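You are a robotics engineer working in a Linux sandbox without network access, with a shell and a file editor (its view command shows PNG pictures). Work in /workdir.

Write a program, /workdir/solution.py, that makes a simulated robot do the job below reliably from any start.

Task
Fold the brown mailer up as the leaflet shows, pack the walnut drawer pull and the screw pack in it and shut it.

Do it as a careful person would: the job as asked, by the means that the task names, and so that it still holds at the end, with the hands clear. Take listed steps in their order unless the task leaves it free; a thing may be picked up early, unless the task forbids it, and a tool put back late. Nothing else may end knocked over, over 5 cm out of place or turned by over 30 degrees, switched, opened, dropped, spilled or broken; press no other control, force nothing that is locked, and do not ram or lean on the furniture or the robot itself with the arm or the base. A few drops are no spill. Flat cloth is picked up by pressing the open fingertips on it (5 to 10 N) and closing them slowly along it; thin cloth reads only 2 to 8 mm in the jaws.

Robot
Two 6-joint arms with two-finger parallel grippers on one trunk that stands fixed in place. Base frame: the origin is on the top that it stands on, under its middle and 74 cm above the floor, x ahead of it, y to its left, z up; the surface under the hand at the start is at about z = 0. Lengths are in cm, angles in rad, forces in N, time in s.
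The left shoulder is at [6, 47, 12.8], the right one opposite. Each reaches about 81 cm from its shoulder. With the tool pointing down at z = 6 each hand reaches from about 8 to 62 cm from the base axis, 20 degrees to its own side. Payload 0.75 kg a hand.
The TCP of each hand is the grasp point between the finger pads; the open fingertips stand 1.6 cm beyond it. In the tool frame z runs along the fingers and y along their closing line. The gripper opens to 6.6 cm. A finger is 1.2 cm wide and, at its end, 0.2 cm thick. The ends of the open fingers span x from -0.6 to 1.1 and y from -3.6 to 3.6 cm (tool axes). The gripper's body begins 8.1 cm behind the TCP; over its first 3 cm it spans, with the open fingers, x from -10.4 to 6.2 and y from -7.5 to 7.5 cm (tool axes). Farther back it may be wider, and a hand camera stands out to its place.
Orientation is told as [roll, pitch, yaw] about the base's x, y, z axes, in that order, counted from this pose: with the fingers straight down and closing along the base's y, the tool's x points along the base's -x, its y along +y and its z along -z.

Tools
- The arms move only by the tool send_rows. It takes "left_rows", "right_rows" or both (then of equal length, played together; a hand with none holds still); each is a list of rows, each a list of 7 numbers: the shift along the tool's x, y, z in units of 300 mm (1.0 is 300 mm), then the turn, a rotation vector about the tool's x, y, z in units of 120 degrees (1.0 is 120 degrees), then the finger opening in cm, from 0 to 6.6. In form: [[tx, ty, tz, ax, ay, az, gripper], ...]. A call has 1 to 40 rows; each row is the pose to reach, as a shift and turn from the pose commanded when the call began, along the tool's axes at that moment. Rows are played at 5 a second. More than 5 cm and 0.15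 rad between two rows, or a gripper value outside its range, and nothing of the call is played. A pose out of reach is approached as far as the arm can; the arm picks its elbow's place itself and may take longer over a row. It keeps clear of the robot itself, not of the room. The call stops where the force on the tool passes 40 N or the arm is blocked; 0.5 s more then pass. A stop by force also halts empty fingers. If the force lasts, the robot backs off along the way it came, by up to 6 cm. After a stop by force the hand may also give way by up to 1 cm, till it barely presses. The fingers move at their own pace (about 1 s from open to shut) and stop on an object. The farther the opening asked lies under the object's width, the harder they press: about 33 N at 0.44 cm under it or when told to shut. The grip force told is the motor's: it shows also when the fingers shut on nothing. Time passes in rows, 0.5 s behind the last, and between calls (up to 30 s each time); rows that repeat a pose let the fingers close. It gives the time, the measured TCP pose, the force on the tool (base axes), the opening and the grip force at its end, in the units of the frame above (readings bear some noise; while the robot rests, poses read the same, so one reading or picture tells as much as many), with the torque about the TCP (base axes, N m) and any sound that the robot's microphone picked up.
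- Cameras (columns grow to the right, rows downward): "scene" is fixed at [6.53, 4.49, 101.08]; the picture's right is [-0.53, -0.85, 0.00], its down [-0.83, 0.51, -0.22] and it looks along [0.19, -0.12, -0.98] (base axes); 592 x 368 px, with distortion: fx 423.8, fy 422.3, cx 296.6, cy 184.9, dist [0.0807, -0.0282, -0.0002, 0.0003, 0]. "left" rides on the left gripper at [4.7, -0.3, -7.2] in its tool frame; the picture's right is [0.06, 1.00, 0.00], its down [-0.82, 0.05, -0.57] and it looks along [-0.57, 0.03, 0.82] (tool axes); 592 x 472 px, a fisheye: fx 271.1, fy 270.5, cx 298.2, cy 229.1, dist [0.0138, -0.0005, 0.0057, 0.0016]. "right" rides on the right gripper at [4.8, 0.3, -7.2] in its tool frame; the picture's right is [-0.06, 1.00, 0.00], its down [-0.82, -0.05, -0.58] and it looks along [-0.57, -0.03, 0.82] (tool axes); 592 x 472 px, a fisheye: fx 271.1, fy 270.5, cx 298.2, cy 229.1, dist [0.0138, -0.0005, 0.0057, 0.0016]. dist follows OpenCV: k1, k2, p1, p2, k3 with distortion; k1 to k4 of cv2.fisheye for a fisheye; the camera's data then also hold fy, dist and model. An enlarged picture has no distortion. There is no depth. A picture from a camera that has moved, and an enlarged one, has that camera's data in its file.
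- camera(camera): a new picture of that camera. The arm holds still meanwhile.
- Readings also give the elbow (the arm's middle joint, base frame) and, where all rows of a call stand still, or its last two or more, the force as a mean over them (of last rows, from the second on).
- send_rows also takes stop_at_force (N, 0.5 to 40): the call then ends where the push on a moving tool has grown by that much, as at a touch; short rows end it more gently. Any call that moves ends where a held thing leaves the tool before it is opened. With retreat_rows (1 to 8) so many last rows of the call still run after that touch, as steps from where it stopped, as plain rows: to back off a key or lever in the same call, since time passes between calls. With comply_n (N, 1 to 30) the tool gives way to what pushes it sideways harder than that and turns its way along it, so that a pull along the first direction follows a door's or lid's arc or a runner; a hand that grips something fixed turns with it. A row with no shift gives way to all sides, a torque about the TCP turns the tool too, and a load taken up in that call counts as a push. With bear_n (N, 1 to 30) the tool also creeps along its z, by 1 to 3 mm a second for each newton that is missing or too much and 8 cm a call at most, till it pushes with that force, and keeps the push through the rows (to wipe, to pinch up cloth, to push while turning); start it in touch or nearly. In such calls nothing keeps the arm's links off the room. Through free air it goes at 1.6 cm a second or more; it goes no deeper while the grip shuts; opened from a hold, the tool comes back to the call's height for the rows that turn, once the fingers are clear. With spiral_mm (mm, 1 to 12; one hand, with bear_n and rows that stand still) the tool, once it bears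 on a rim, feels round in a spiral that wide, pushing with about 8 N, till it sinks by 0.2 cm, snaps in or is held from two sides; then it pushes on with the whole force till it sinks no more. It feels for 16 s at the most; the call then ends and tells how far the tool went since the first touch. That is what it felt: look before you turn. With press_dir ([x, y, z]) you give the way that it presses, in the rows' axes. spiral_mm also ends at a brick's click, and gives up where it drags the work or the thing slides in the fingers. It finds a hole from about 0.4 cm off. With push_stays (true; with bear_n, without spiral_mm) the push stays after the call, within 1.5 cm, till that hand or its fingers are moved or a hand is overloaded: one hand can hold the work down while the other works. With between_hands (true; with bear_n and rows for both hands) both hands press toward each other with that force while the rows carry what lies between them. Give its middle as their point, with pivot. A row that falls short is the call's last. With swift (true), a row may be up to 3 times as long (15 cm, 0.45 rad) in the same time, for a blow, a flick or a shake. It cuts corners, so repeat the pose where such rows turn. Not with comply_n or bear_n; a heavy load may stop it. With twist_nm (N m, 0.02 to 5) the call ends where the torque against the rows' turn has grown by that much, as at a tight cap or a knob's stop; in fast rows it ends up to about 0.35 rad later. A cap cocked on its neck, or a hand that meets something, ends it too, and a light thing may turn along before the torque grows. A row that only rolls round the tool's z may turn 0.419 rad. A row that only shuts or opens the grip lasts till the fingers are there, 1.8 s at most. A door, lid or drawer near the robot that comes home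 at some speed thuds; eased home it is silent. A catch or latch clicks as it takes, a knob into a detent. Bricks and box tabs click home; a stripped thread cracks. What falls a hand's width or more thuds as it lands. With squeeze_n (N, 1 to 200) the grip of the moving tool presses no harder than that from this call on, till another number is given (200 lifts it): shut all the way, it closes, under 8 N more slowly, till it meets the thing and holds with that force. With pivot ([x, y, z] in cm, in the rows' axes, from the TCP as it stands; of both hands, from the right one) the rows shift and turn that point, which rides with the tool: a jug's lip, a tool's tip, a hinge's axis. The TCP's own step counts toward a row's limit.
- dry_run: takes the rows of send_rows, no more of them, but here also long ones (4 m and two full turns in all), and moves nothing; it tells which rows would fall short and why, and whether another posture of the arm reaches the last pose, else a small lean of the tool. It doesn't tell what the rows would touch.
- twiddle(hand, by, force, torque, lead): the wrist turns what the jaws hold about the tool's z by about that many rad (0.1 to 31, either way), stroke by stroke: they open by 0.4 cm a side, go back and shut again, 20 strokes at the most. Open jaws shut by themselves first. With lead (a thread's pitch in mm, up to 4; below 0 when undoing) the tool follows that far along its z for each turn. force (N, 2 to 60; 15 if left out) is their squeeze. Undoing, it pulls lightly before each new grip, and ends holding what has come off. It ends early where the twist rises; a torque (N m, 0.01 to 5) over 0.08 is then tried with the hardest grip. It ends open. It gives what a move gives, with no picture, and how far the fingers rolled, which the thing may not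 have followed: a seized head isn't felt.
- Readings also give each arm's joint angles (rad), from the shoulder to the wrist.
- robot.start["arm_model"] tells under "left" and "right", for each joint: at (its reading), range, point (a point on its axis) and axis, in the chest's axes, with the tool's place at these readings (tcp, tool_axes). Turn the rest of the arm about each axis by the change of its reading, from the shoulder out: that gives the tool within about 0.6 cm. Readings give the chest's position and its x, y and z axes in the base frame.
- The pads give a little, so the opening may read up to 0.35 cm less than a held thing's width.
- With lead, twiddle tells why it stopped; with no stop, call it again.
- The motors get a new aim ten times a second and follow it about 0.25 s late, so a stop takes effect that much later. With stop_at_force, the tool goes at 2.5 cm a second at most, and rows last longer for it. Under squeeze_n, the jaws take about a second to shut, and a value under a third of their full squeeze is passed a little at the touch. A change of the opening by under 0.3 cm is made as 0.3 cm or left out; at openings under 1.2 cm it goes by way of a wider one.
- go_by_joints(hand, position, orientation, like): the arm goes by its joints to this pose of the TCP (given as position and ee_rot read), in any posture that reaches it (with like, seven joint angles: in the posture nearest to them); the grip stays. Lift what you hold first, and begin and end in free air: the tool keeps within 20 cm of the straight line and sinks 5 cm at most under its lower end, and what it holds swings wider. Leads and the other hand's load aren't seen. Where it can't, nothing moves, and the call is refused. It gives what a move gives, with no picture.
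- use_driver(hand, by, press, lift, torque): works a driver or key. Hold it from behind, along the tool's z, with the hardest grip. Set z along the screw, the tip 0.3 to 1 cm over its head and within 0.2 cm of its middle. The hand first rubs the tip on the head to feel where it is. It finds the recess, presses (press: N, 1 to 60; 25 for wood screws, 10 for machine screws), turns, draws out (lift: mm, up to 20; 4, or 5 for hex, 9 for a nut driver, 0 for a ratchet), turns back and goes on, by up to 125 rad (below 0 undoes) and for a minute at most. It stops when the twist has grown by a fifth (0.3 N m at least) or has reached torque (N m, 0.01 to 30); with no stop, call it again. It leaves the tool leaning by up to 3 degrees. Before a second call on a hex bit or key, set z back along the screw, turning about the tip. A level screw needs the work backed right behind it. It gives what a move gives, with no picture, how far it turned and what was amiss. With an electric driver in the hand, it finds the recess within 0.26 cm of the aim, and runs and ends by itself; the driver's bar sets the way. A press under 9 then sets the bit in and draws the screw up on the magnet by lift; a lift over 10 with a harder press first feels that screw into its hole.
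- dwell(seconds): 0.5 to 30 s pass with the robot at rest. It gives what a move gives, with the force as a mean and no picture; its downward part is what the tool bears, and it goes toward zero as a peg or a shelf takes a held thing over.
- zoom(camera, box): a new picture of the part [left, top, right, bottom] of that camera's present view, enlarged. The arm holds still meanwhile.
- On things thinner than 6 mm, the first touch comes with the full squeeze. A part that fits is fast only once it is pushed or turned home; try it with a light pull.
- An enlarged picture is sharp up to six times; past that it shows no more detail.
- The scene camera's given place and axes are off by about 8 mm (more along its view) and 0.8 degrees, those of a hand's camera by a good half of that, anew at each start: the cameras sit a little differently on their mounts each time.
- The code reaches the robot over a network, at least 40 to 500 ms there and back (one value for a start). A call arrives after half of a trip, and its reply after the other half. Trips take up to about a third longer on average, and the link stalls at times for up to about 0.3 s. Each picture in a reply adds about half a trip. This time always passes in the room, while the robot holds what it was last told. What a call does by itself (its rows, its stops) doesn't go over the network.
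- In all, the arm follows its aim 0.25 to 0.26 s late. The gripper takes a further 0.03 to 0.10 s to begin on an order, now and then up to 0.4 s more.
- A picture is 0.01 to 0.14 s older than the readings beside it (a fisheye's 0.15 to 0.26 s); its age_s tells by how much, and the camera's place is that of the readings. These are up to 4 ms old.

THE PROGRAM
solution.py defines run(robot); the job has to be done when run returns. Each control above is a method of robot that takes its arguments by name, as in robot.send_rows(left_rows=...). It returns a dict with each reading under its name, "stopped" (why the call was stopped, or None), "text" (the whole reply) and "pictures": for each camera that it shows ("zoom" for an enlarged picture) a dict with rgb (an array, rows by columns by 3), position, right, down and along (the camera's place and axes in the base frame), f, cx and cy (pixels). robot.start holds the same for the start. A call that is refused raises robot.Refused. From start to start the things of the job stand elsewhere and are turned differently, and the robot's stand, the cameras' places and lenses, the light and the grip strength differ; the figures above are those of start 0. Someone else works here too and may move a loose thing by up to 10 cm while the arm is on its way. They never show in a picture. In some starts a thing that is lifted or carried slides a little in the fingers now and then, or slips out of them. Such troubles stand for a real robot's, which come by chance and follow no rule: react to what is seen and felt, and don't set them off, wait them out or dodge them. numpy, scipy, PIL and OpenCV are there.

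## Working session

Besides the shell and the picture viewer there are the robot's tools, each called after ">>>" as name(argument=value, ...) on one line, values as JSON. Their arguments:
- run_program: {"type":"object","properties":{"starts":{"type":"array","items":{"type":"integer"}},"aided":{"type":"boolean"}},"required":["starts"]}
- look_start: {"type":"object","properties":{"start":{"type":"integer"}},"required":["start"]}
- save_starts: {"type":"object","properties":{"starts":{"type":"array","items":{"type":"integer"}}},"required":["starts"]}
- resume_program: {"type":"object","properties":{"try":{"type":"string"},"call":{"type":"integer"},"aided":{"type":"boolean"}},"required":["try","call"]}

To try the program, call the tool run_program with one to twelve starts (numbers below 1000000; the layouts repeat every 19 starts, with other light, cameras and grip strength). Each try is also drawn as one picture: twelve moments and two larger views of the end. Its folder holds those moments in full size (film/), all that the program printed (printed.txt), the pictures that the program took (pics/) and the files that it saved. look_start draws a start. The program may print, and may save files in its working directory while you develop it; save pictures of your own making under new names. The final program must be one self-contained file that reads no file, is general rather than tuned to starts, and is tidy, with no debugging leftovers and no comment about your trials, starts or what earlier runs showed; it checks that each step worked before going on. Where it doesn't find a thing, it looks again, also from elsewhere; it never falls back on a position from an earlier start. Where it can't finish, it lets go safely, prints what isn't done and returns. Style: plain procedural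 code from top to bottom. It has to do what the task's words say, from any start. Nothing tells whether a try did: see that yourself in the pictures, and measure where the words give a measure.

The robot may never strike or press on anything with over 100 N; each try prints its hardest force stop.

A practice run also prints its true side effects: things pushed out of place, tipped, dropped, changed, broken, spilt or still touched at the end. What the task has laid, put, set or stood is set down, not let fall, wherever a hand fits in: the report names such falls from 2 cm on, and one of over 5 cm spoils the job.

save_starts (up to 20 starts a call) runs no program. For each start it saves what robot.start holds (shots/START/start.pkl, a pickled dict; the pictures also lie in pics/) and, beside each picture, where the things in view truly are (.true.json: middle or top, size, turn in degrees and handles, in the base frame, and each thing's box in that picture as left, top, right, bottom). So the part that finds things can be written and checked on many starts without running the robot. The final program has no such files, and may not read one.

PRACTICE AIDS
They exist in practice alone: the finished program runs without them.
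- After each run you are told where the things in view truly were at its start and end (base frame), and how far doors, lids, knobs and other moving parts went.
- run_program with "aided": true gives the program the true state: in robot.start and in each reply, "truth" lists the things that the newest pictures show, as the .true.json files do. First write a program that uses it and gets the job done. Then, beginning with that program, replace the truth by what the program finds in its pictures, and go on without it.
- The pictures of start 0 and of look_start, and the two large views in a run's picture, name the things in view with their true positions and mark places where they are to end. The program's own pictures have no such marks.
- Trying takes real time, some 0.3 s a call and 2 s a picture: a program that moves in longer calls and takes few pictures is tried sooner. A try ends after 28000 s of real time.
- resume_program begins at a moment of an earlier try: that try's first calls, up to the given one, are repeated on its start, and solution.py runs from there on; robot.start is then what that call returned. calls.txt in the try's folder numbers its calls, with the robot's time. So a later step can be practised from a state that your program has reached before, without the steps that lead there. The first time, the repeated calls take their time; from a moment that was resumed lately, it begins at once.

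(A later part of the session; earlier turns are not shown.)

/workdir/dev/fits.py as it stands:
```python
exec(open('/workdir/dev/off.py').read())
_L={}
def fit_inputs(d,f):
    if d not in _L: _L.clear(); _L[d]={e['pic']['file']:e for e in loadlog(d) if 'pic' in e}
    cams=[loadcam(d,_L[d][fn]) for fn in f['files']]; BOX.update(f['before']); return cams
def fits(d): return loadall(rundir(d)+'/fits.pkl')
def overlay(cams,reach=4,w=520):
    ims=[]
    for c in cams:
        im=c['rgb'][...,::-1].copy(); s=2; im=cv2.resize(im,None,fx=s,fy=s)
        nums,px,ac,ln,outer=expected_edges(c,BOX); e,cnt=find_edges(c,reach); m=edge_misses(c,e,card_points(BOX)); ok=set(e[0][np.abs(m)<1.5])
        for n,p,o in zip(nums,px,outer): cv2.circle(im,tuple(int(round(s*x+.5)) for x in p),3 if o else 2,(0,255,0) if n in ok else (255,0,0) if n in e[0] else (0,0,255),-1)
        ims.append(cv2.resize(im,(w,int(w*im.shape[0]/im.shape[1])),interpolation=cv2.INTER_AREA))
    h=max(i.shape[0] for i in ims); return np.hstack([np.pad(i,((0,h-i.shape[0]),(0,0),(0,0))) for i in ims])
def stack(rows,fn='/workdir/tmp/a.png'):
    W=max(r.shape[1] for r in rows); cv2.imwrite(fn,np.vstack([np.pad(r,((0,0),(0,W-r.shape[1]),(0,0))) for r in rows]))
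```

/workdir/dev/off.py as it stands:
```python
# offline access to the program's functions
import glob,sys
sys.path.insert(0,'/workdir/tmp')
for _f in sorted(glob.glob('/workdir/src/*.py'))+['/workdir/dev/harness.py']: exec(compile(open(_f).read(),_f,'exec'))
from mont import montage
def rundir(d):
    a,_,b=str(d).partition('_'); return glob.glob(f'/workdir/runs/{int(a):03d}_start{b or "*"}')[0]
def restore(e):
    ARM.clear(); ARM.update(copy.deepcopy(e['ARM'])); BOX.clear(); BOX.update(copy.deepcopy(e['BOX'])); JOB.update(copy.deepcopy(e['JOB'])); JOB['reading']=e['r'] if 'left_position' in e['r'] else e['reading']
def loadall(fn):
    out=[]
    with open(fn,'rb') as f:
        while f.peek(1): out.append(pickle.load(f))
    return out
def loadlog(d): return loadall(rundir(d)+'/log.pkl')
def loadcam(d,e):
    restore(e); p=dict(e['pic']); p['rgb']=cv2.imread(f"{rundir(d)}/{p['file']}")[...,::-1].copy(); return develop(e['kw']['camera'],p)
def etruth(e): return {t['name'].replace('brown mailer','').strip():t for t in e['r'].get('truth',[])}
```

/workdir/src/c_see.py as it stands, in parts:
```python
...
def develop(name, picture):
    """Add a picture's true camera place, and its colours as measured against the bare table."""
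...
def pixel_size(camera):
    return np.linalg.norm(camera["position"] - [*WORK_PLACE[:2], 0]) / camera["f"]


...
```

View /workdir/tmp/a.png

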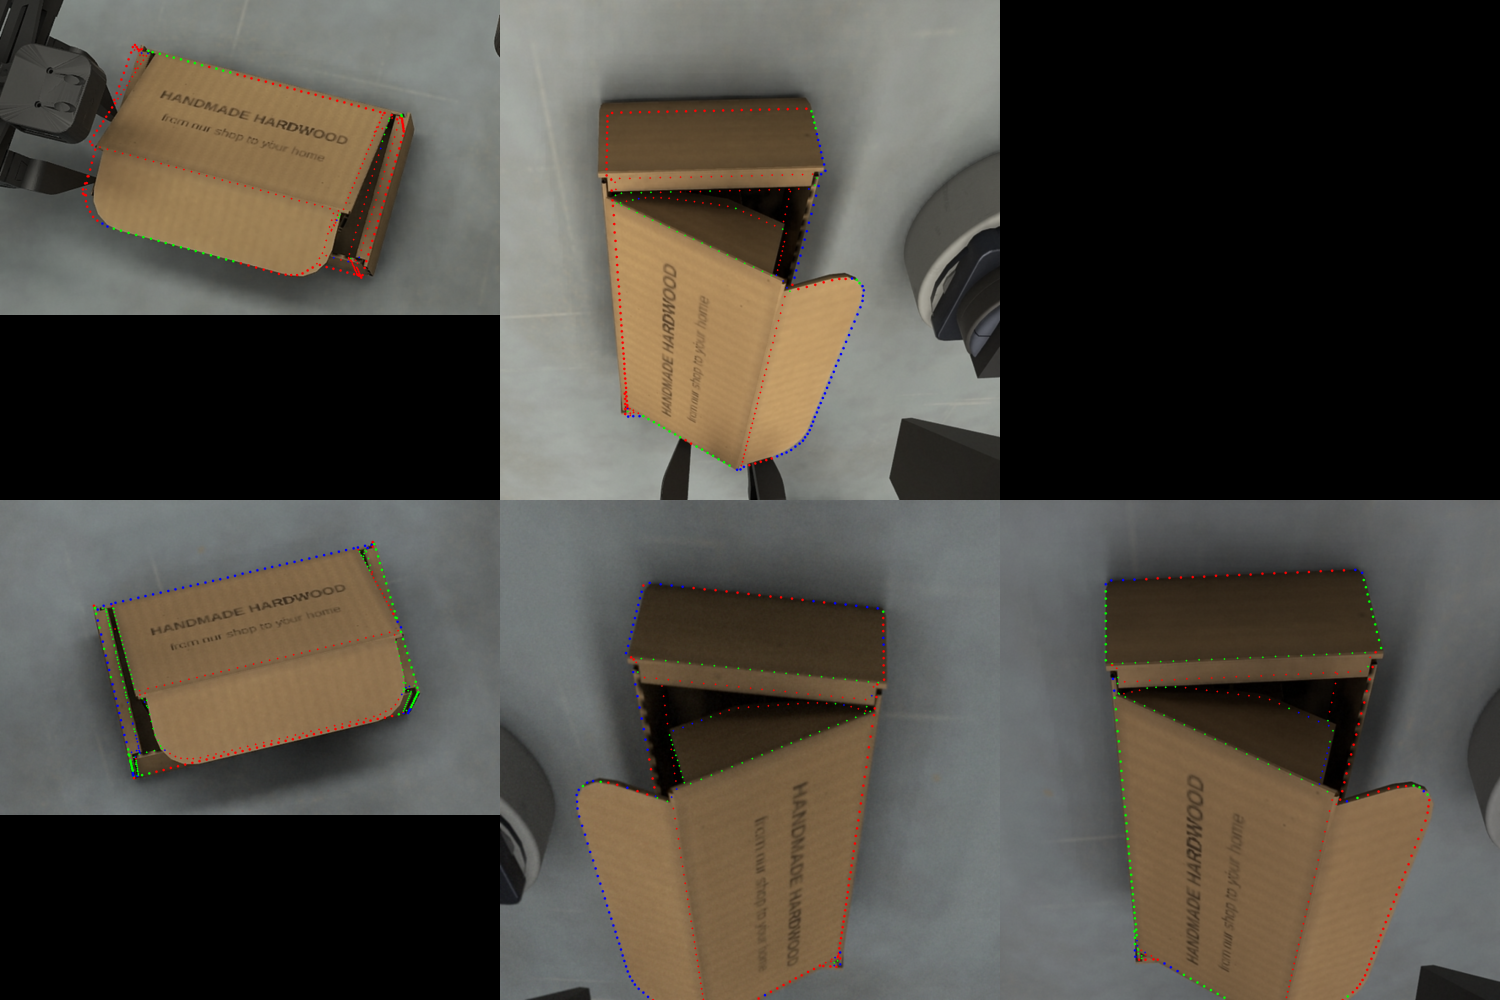

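```bash
cd /workdir && cat >> dev/fits.py <<'EOF'
_loadcam=loadcam
def loadcam(d,e):
    c=_loadcam(d,e); k=pixel_size(c)/float(os.environ.get('P',0.085))
    if k>=1: return c
    p=dict(e['pic']); p['rgb']=cv2.resize(c['rgb'],None,fx=k,fy=k,interpolation=cv2.INTER_AREA); p['f']*=k; p['cx']=(p['cx']+.5)*k-.5; p['cy']=(p['cy']+.5)*k-.5
    if 'fy' in p: p['fy']*=k
    return develop(e['kw']['camera'],p)
EOF
export OMP_NUM_THREADS=1 OPENBLAS_NUM_THREADS=1; (python3 tmp/f.py 48_20:295:440 48_27:285:395 48_36:282:390 > tmp/o1.txt &  python3 tmp/f.py 48_21:305:410 48_25:276:400 48_33:160:290 48_34:280:420 > tmp/o2.txt; wait); cat tmp/o1.txt tmp/o2.txt
```

```text
  314 ['llw', 'l'] [ 5.  0. -0. -2. -2. -1.] 0.70
  393 [] [-2.  3. -0. -2.  4. -0.] 0.64
48_20 mean [ 0.9 -0.1  0.1 -0.6 -0.4  0. ] sd [3.9 1.1 0.3 0.9 1.2 0.3] q 0.63 0.74 2.6s 24
  290 [] [-2. -2.  0. -2. -2.  0.] 0.69
  296 ['tf', 'l'] [-1. -2.  0. -2. -2.  0.] 0.70
  298 ['l', 'llw'] [-2. -2.  0. -2. -2.  0.] 0.71
  374 [] [16.  2. -0.  6.  2.  0.] 0.44
48_27 mean [ 5.3 -0.9  0.4 -0.2 -1.   0.4] sd [6.8 1.5 0.2 1.7 1.1 0.2] q 0.44 0.78 2.2s 21
48_36 mean [-0.8 -1.2 -1.7 -1.1 -1.2 -1.8] sd [0.9 0.7 0.3 0.5 0.5 0.3] q 0.67 0.8 2.5s 20
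  335 [] [ 1.  0.  0. -1.  0.  0.] 0.47
48_21 mean [ 1.3 -0.5  0.2  0.2  0.3  0.1] sd [2.  0.9 0.3 1.  1.  0.2] q 0.47 0.66 2.3s 19
  314 ['rlw', 'l'] [-2.  2. -1. -3.  1. -1.] 0.70
  320 ['rlw', 'l'] [-2.  2. -0. -3.  1. -0.] 0.67 l=-26/-21
48_25 mean [-0.1  0.7 -0.4 -0.7  0.3 -0.4] sd [1.6 1.  0.2 1.3 0.6 0.2] q 0.61 0.71 2.5s 19
  270 ['row', 'rwt', 'riw'] [ 3. -2. -1.  0. -2. -1.] 0.67 riw=81/72
  277 ['row', 'rwt', 'riw'] [ 7. -1. -0. -0.  0. -1.] 0.76 riw=76/72
  281 ['row', 'rwt', 'riw'] [ 3. -2. -1. -0. -1. -1.] 0.67 riw=79/72
48_33 mean [ 2.  -0.4 -1.   0.2 -0.1 -1. ] sd [2.5 1.  0.4 0.6 0.9 0.3] q 0.61 0.74 3.0s 16
48_34 mean [-0.2 -0.6  0.8 -0.4 -0.7  0.8] sd [0.9 1.6 0.3 0.9 1.2 0.2] q 0.57 0.73 2.5s 23
```

```bash
cd /workdir && ls && wc -l src/*.py && cat src/a_base.py src/b_model.py
```

```text
__pycache__
bak
brief
dev
mk
pics
runs
see
shots
solution.py
src
st
start0
tmp
tr
  296 src/a_base.py
  149 src/b_model.py
  315 src/c_see.py
  435 src/d_fold.py
  167 src/e_pack.py
   58 src/f_run.py
 1420 total
"""Fold the brown mailer, pack the drawer pull and the screw pack in it, and shut it.

Lengths are in cm. The mailer's frame has its origin on the table under the middle of its
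floor: u runs along its length to the right, v from the front wall to the lid, w upward.
"""
import re

import cv2
import numpy as np
from scipy.optimize import least_squares
from scipy.spatial.distance import cdist
from scipy.spatial.transform import Rotation

HANDS = ("left", "right")
SIDE = {"left": -1, "right": 1}
OTHER = {"left": "right", "right": "left"}
POLE_RADIUS = 4.0   # the room that the camera pole on the base axis needs
FREE_AHEAD = 42.0   # the table is used up to this x; the leaflet stands beyond it
TRIES = 4

JOB = {}    # the robot, its last reading and what is known of the room
ARM = {}    # for each hand: where it is meant to be, what it was told, its calibration
BOX = {}    # the mailer's place and the angle of each crease


class Trouble(Exception):
    """Something keeps the job from going on."""


# ---------------------------------------------------------------- geometry

def unit(v):
    v = np.asarray(v, float)
    return v / np.linalg.norm(v, axis=-1, keepdims=True)


def rot_x(a):
    c, s = np.cos(a), np.sin(a)
    return np.array([[1, 0, 0], [0, c, -s], [0, s, c]])


def rot_y(a):
    c, s = np.cos(a), np.sin(a)
    return np.array([[c, 0, s], [0, 1, 0], [-s, 0, c]])


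def rot_z(a):
    c, s = np.cos(a), np.sin(a)
    return np.array([[c, -s, 0], [s, c, 0], [0, 0, 1]])


def turn(vector):
    return cv2.Rodrigues(np.array(vector, float))[0]


def turn_vector(matrix):
    return Rotation.from_matrix(matrix).as_rotvec()


def climb(score, start, steps, halvings):
    """Change one number at a time for as long as the score grows, with ever smaller steps."""
    x, best = np.array(start, float), score(start)
    for size in 0.5 ** np.arange(halvings + 1):
        before = None
        while best != before:
            before = best
            for step in size * np.r_[np.diag(steps), -np.diag(steps)]:
                while (value := score(x + step)) > best:
                    x, best = x + step, value
    return best, x


def wrap(angle):
    return (angle + np.pi) % (2 * np.pi) - np.pi


# ---------------------------------------------------------------- the arms

SHOULDER = {"left": np.array([6.0, 47.0, 12.8]), "right": np.array([6.0, -47.0, 12.8])}
JOINT_SIGN = {"left": np.array([-1, 1, 1, -1, 1, -1]), "right": np.ones(6)}
JOINT_LOW = np.array([-2.9, -1.7, 0.32, -2.9, -1.75, -2.9])
JOINT_HIGH = np.array([2.9, 1.15, 3.0, 2.9, 2.1, 2.9])
UPPER_ARM, FOREARM, HAND_LENGTH, ELBOW_KINK = 30.585, 30.0, 19.97, 0.196
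FLANGE_TO_TOOL = np.array([[0, 0, 1], [0, 1, 0], [-1, 0, 0.0]])
TOOL_DOWN = np.diag([-1.0, 1.0, -1.0])
TIP = np.array([0.25, 0.0, 1.6])                       # between the fingertips, tool axes
OPEN = 6.6
STRAIGHT = 0.22                                        # a wrist that is bent less than this
SAG = np.array([0, 2.55, 2.05, 12, 6, 20]) * 1e-3      # rad that a joint gives for each N m
DRAG = np.array([2.3, 2.3, 2.3, 1.0, 2.0, 3.5]) * 1e-3  # rad that an unloaded joint trails
STIFFNESS = np.array([45, 265, 235, 80, 120, 30])       # N m for each rad


def links(hand, q):
    """The TCP's pose, and a point and the axis of each joint."""
    waist = rot_z(q[0])
    upper = waist @ rot_y(q[1] + ELBOW_KINK - np.pi / 2)
    fore = upper @ rot_y(q[2] - ELBOW_KINK) @ rot_x(q[3])
    flange = fore @ rot_y(q[4]) @ rot_x(q[5])
    elbow = SHOULDER[hand] + upper[:, 0] * UPPER_ARM
    wrist = elbow + fore[:, 0] * FOREARM
    points = np.array([SHOULDER[hand], SHOULDER[hand], elbow, wrist, wrist, wrist])
    axes = np.array([[0, 0, 1], waist[:, 1], waist[:, 1], fore[:, 0], fore[:, 1], flange[:, 0]])
    return wrist + flange[:, 0] * HAND_LENGTH, flange @ FLANGE_TO_TOOL, points, axes


def tip_pose(hand, q):
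    tcp, R = links(hand, q)[:2]
    return tcp + R @ TIP, R


def joints_for(hand, tip, R, near=None, wrist=1):
    """The joint angles that bring the fingertips to a pose, the wrist bent down (1), up (-1) or as in `near`."""
    w = tip - R @ TIP - R[:, 2] * HAND_LENGTH - SHOULDER[hand]
    waist = np.arctan2(w[1], w[0])
    bend = np.arccos(np.clip((w @ w - UPPER_ARM ** 2 - FOREARM ** 2) / (2 * UPPER_ARM * FOREARM), -1, 1))
    rise = np.arctan2(w[2], np.hypot(w[0], w[1]))
    rise += np.arctan2(FOREARM * np.sin(bend), UPPER_ARM + FOREARM * np.cos(bend))
    M = (rot_z(waist) @ rot_y(bend - rise)).T @ R @ FLANGE_TO_TOOL.T
    a, b, c = np.arctan2(M[1, 0], -M[2, 0]), np.arccos(np.clip(M[0, 0], -1, 1)), np.arctan2(M[0, 1], M[0, 2])
    arm = [waist, np.pi / 2 - ELBOW_KINK - rise, bend + ELBOW_KINK]
    both = np.array([arm + [a, b, c], arm + [wrap(a + np.pi), -b, wrap(c + np.pi)]])
    return both[int(wrist < 0) if near is None else np.argmin(np.abs(both - near).sum(1))]


def weight_torques(hand, q):
    _, R, points, axes = links(hand, q)
    masses = ((0.8, (points[1] + points[2]) / 2, 2), (0.9, (points[2] + points[3]) / 2, 3),
              (0.85, points[3] + R @ [-1.0, 0, 10], 6))
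    torques = np.zeros(6)
    for mass, middle, n in masses:
        lever = middle - points[:n]
        torques[:n] += 0.0981 * mass * (lever[:, 0] * axes[:n, 1] - lever[:, 1] * axes[:n, 0])
    return torques


def lead_for(hand, q, push):
    """How far the motors must be told beyond q for the fingertips to push with that force."""
    tcp, R, points, axes = links(hand, q)
    return np.cross(axes, tcp + R @ TIP - points) @ push / 100 / STIFFNESS


def command_for(hand, q, way, lead=0.0):
    """What the motors must be told for the joints to come to rest at q, moving in the sense `way`."""
    give = SAG * weight_torques(hand, q) - lead
    return q - ARM[hand]["offset"] - give + way * (DRAG + 0.62 * np.abs(give))


def read_joints(hand):
    reading = JOB["reading"]
    near = np.array(reading[hand + "_joint angles"])[[0, 1, 3, 4, 5, 6]] * JOINT_SIGN[hand]
    if abs(near[4]) < 0.3:
        return near
    R = Rotation.from_euler("xyz", reading[hand + "_ee_rot"]).as_matrix() @ TOOL_DOWN
    return joints_for(hand, reading[hand + "_position"] + R @ TIP, R, near)


def where(hand):
    """The fingertips' true pose."""
    return tip_pose(hand, read_joints(hand) + ARM[hand]["offset"])


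def opening(hand):
    return JOB["reading"][hand + "_gripper_width"]


def take_reading(reply):
    JOB["reading"] = reply
    JOB["heard"] += reply["text"].count("click")


def adopt_pose(hand):
    """Carry on from where the arm is, after a call that ended elsewhere than planned."""
    arm = ARM[hand]
    arm["q"] = read_joints(hand) + arm["offset"]
    arm.update(told=links(hand, command_for(hand, arm["q"], np.zeros(6)))[:2], push=np.zeros(3))


def jump(hand, q):
    """Go by the joints through free air. This also makes the commanded pose exactly known."""
    arm = ARM[hand]
    way = np.clip((q - arm["q"]) / 0.01, -1, 1)
    command = command_for(hand, q, way)
    tcp, R = links(hand, command)[:2]
    reply = JOB["robot"].go_by_joints(
        hand=hand, position=tcp.tolist(), like=np.insert(command * JOINT_SIGN[hand], 2, 0).tolist(),
        orientation=Rotation.from_matrix(R @ TOOL_DOWN).as_euler("xyz").tolist())
    take_reading(reply)
    arm.update(q=q, way=way, told=(tcp, R))
    if reply["stopped"]:
        adopt_pose(hand)


def row_for(hand, origin, q, grip, push):
    arm, (tcp0, R0) = ARM[hand], origin
    lead = lead_for(hand, q, push)
    change = q + lead - arm["q"] - lead_for(hand, arm["q"], arm["push"])
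    way = np.clip(arm["way"] + change / 0.002, -1, 1)
    tcp, R = links(hand, command_for(hand, q, way, lead))[:2]
    arm.update(q=q, way=way, grip=grip, push=push, told=(tcp, R))
    return np.r_[R0.T @ (tcp - tcp0) / 30, turn_vector(R0.T @ R) / np.radians(120), round(grip, 3)].tolist()


def play(tracks, **options):
    """Send equally long lists of (joints, opening, push), one entry a row. False if they were cut short.

    With the wrist straight the force reading means nothing, so such stretches are crossed by the joints.
    Card that gives way between the fingers counts as a lost hold, which matters only when carrying.
    """
    stops = 0
    while any(tracks.values()):
        count = 40
        for hand, track in tracks.items():
            straight = [abs(q[4]) < STRAIGHT for q, _, _ in track[:-1]] + [False]
            beyond = straight.index(False)
            if beyond or track[0][0][4] * ARM[hand]["q"][4] < 0:
                jump(hand, track[beyond][0])
                track[:beyond] = [track[beyond]] * beyond
            count = min(count, (straight + [True]).index(True, beyond))
        origins = {hand: ARM[hand]["told"] for hand in tracks}
        rows = {hand + "_rows": [row_for(hand, origins[hand], *entry) for entry in track[:count]] for hand, track in tracks.items()}
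        reply = JOB["robot"].send_rows(**rows, **options)
        take_reading(reply)
        if reply["stopped"] or "out of reach" in reply["text"]:
            length = len(next(iter(tracks.values())))
            tracks = {h: [(ARM[h]["q"], ARM[h]["grip"], ARM[h]["push"])] * length for h in HANDS} | tracks
            for hand in HANDS:
                adopt_pose(hand)
            stops += 1
            if any(arm["busy"] in GOODS for arm in ARM.values()) or "left the tool" not in reply["text"] or stops > 8:
                return False
            count = int((re.findall(r"row (\d+)", reply["text"]) + [count])[0]) - 1
        tracks = {hand: track[count:] for hand, track in tracks.items()}
    return True


def to(hand, tip=None, R=None, grip=None, finger=0, speed=8.0, wrist=0, wait=0, push=(0, 0, 0)):
    """A way point for `move`. A pose or grip left out stays; speed is in cm/s, wait in rows, push in N.

    With finger = 1 or -1, `tip` is the place for the fingertip on that side of the tool's y.
    With wrist = 1 or -1 the arm goes by its joints to that posture, else the hand goes straight.
    """
    return {hand: dict(tip=tip, R=R, grip=grip, finger=finger, speed=speed, wrist=wrist, wait=wait,
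                       push=np.array(push, float))}


def leg(hand, states, goal):
    """The joints on the way to one way point, the share of the time at which each is passed,
    the opening at the end, and the rows that it needs."""
    q0, grip0, push0 = states[hand]
    p0, R0 = tip_pose(hand, q0)
    grip = grip0 if goal["grip"] is None else float(np.clip(goal["grip"], 0, OPEN))
    R1 = R0 if goal["R"] is None else goal["R"]
    p1 = p0 if goal["tip"] is None else goal["tip"] - goal["finger"] * grip / 2 * R1[:, 1]
    if goal["wrist"]:
        qs = free_path(hand, states, joints_for(hand, p1, R1, wrist=goal["wrist"]), max(grip, grip0))
    else:
        spin, qs = turn_vector(R1 @ R0.T), [q0]
        for t in np.linspace(0, 1, 13)[1:]:
            qs.append(joints_for(hand, p0 + t * (p1 - p0), turn(t * spin) @ R0, qs[-1]))
        qs = np.array(qs)
    steps = np.abs(np.diff(qs, axis=0)).max(1)
    if steps.max() > 1.5 or (qs < np.minimum(JOINT_LOW, q0) - 0.1).any() or (qs > np.maximum(JOINT_HIGH, q0) + 0.1).any():
        raise Trouble(f"the {hand} arm cannot follow its path")
    poses = [tip_pose(hand, q) for q in qs]
    rows = np.cumsum([0] + [max(5 * np.linalg.norm(b[0] - a[0]) / goal["speed"], np.linalg.norm(b[1] - a[1]) / 0.165,
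                                step / 0.2, 1e-6) for a, b, step in zip(poses, poses[1:], steps)])
    needed = max(rows[-1] + np.linalg.norm(goal["push"] - push0) / 8, abs(grip - grip0) / 1.3, 1)
    return qs, rows / rows[-1], grip, int(np.ceil(needed - 0.02))


def move(*points, **options):
    """Pass through way points; two joined with | are reached together."""
    tracks = {h: [(ARM[h]["q"], ARM[h]["grip"], ARM[h]["push"])] for h in HANDS}
    for point in points:
        legs = {h: leg(h, {k: track[-1] for k, track in tracks.items()}, goal) for h, goal in point.items()}
        n = max(rows for *_, rows in legs.values())
        shares = np.minimum(np.arange(1, n + max(goal["wait"] for goal in point.values()) + 1) / n, 1)
        for h in HANDS:
            state = _, grip0, push0 = tracks[h][-1]
            for t in shares:
                if h in point:
                    qs, times, grip, _ = legs[h]
                    q = np.array([np.interp(t, times, joint) for joint in qs.T])
                    state = q, (1 - t) * grip0 + t * grip, (1 - t) * push0 + t * point[h]["push"]
                tracks[h].append(state)
    return play({h: tracks[h][1:] for h in HANDS if any(h in point for point in points)}, **options)


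def pointing(along, camera_side=None, closing=None):
    """Tool axes with the fingers along a direction and the camera, or the closing line, toward another."""
    z = unit(along)
    y = unit(np.cross(z, camera_side) if closing is None else closing - z * np.dot(closing, z))
    return np.column_stack([np.cross(y, z), y, z])


# ---------------------------------------------------------------- the mailer's panels

UP = np.array([0.0, 0.0, 1.0])
CARD = 0.3
PLACE = ("x", "y", "yaw")
WORK_PLACE = (18.0, 0.0, -np.pi / 2)

# name: (the panel that it hangs on, the way out from its crease, the crease's distance, its outline when flat)
PANELS = {
    "floor": (None, (0, 0), 0, [(-9.32, -5.15), (9.32, -5.15), (9.32, 5.15), (-9.32, 5.15)]),
    "front wall": ("floor", (0, -1), 5.15, [(-9, -5.15), (-9, -10.42), (-1.1, -10.42), (-0.78, -9.64), (0, -9.32),
                                            (0.78, -9.64), (1.1, -10.42), (9, -10.42), (9, -5.15)]),
    "back wall": ("floor", (0, 1), 5.15, [(9, 5.15), (9, 10.45), (-9, 10.45), (-9, 5.15)]),
    "lid": ("back wall", (0, 1), 10.45, [(8.22, 10.45), (8.22, 20.41), (-8.22, 20.41), (-8.22, 10.45)]),
    "tuck flap": ("lid", (0, 1), 20.41, [(7.7, 20.41), (7.7, 23), (7.44, 24.06), (6.66, 24.84), (5.6, 25.1),
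                                         (-5.6, 25.1), (-6.66, 24.84), (-7.44, 24.06), (-7.7, 23), (-7.7, 20.41)])}
for side, s in SIDE.items():
    for name, parent, crease, outline in (
            ("front ear", "front wall", 9.0, [(9, -10.22), (11.2, -10.07), (13.66, -8.63), (13.66, -5.88), (13.28, -5.49), (9, -5.49)]),
            ("back ear", "back wall", 9.0, [(9, 5.49), (13.28, 5.49), (13.66, 5.88), (13.66, 8.63), (11.2, 10.07), (9, 10.22)]),
            ("lid wing", "lid", 8.22, [(8.22, 10.75), (9.65, 11.23), (10.6, 12.03), (12.55, 14.95), (12.55, 18.2), (8.22, 19.78)]),
            ("outer wall", "floor", 9.32, [(9.32, -5.28), (14.63, -5.28), (14.63, 5.28), (9.32, 5.28)]),
            ("wall top", side + " outer wall", 14.63, [(14.63, -4.88), (15.31, -4.84), (15.31, 4.84), (14.63, 4.88)]),
            ("inner wall", side + " wall top", 15.31, [(15.31, -4.84), (20.3, -4.54), (20.3, -1.03), (20.6, -0.75), (20.6, 0.75),
                                                       (20.3, 1.03), (20.3, 4.54), (15.31, 4.84)])):
        PANELS[f"{side} {name}"] = (parent, (s, 0), crease, [(s * u, v) for u, v in outline[::s]])


def rim_of(outline):
    sides = zip(outline, outline[1:] + outline[:1])
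    return np.concatenate([np.linspace(a, b, int(np.hypot(*np.subtract(a, b)) / 0.5) + 1, endpoint=False) for a, b in sides])


RIMS = [rim_of(outline) for *_, outline in PANELS.values()]
OWNER = np.repeat(np.arange(len(RIMS)), [len(rim) for rim in RIMS])                 # the panel of each rim point
NEXT = np.concatenate([np.roll(np.flatnonzero(OWNER == k), -1) for k in range(len(RIMS))])
PANEL_MAP = np.full((600, 600), -1, np.int16)                                       # the blank, in mm about its middle
for number, rim in enumerate(RIMS):
    cv2.fillPoly(PANEL_MAP, [np.round(10 * rim + 300).astype(np.int32)], number)


def panel_at(flat_points):
    cells = np.clip(np.round(10 * flat_points + 300), 0, 599).astype(int)
    return PANEL_MAP[cells[:, 1], cells[:, 0]]


FLAT_RIM = np.concatenate(RIMS)
BEYOND = panel_at((FLAT_RIM + FLAT_RIM[NEXT]) / 2 + unit(FLAT_RIM[NEXT] - FLAT_RIM)[:, ::-1] * [0.12, -0.12])


def box_place():
    return np.array([BOX[key] for key in PLACE])


def placed(place):
    return BOX | dict(zip(PLACE, place))


def way(u, v, w):
    """A direction of the mailer's frame in the base frame."""
    return rot_z(BOX["yaw"]) @ np.array([u, v, w], float)


def at(u, v, w):
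    """A point of the mailer's frame in the base frame."""
    return np.array([BOX["x"], BOX["y"], 0]) + way(u, v, w)


def panel_frame(name, state):
    """The turn and shift that take points (u, v, height over the card's middle) of a flat panel to their place."""
    parent, (a, b), crease, _ = PANELS[name]
    if parent is None:
        return rot_z(state["yaw"]), np.array([state["x"], state["y"], CARD / 2])
    R, shift = panel_frame(parent, state)
    fold, hinge = turn(np.radians(state[name]) * np.array([b, -a, 0])), crease * np.array([a, b, 0])
    return R @ fold, shift + R @ (hinge - fold @ hinge)


def on(name, along, out, inside=0.0, angle=None):
    """The place on a panel that lies so far along and out from its crease, if the crease had that angle."""
    _, (a, b), crease, _ = PANELS[name]
    R, shift = panel_frame(name, BOX if angle is None else BOX | {name: angle})
    return shift + R @ [a * (crease + out) + abs(b) * along, b * (crease + out) + abs(a) * along, inside]


def reaching(hand, rise, swing=0.0, roll=0.0):
    """Tool axes for a hand that comes from its own side, `rise` degrees from above and `swing` degrees
    from the front. Without roll one finger is over the other and the camera is toward the lid."""
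    s, rise, swing = SIDE[hand], np.radians(rise), np.radians(swing)
    along = way(-s * np.cos(rise) * np.cos(swing), np.cos(rise) * np.sin(swing), -np.sin(rise))
    return pointing(along, way(s * np.sin(swing), np.cos(swing), 0)) @ rot_z(s * np.radians(roll))


def finger_toward(R, direction):
    return np.sign(R[:, 1] @ direction)


def tilted(R, angle):
    """Tool axes leaned toward the mailer's front by that many degrees."""
    return turn(np.radians(angle) * way(1, 0, 0)) @ R


def card_points(state):
    """The rim points of all panels."""
    frames = [panel_frame(name, state) for name in PANELS]
    return np.concatenate([rim @ R[:, :2].T + shift for rim, (R, shift) in zip(RIMS, frames)])


# ---------------------------------------------------------------- ways through free air

def hand_balls(hand, q, grip):
    """Middles and radii of balls that cover a hand."""
    balls = [(4.7, 0, -8, 2.2), (-8.5, 0, -11.8, 3.5), (-4.5, 0, -11.8, 3.3), (0, 0, -14, 3.6), (0, 0, -20, 4)]
    for f in (-1, 1):
        balls += [(0.25, f * grip / 2, 1, 0.7), (0, f * (grip / 2 + 0.7), -1.5, 1.5), (0, f * (grip / 2 + 1), -4.5, 2.6),
                  (0, f * 6, -8.6, 2.3), (0, f * 2.5, -8.6, 2.6)]
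    balls, (tcp, R) = np.array(balls), links(hand, q)[:2]
    return tcp + balls[:, :3] @ R.T, balls[:, 3]


def free_path(hand, states, goal, grip):
    """Joints from here to a goal. The arm draws back as far as it must to keep clear of everything."""
    start, card = states[hand][0], card_points(BOX)[::3]
    others, other_radii = hand_balls(OTHER[hand], *states[OTHER[hand]][:2])

    def room(q):
        middles, radii = hand_balls(hand, q, grip)
        x, y, z = middles.T
        gaps = [z, cdist(middles, card).min(1), (cdist(middles, others) - other_radii).min(1) - 1,
                np.hypot(x, y) - POLE_RADIUS, FREE_AHEAD + 0.5 * z - x]
        return np.minimum(np.min(gaps - radii, axis=1), 4.0)

    best = None
    for share, back in [(0, 0)] + [(share, back) for share in (0.12, 0.25, 0.4, 0.6, 0.8, 1) for back in (0, 1)]:
        a, b = start.copy(), goal.copy()
        for q in (a, b):
            q[:3] += share * ([SIDE[hand] * 0.8 if back else q[0], -0.9, 1.9] - q[:3])
        qs = np.concatenate([np.linspace(start, a, 6)[:-1], np.linspace(a, b, 17), np.linspace(b, goal, 6)[1:]])
        gaps = np.array([room(q) for q in qs])
        gone = np.r_[0, np.cumsum(np.abs(np.diff(qs, axis=0)) @ [4, 4, 3, 1.5, 2, 0.7])][:, None]
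        wanted = np.minimum(np.minimum(gaps[0] + gone, gaps[-1] + gone[-1] - gone), 4.0)
        cost = np.max(wanted - gaps) + 1.5 * share
        if best is None or cost < best[0]:
            best = cost, qs
        if best[0] < 1.5 * share + 0.2:
            break
    return best[1]
```

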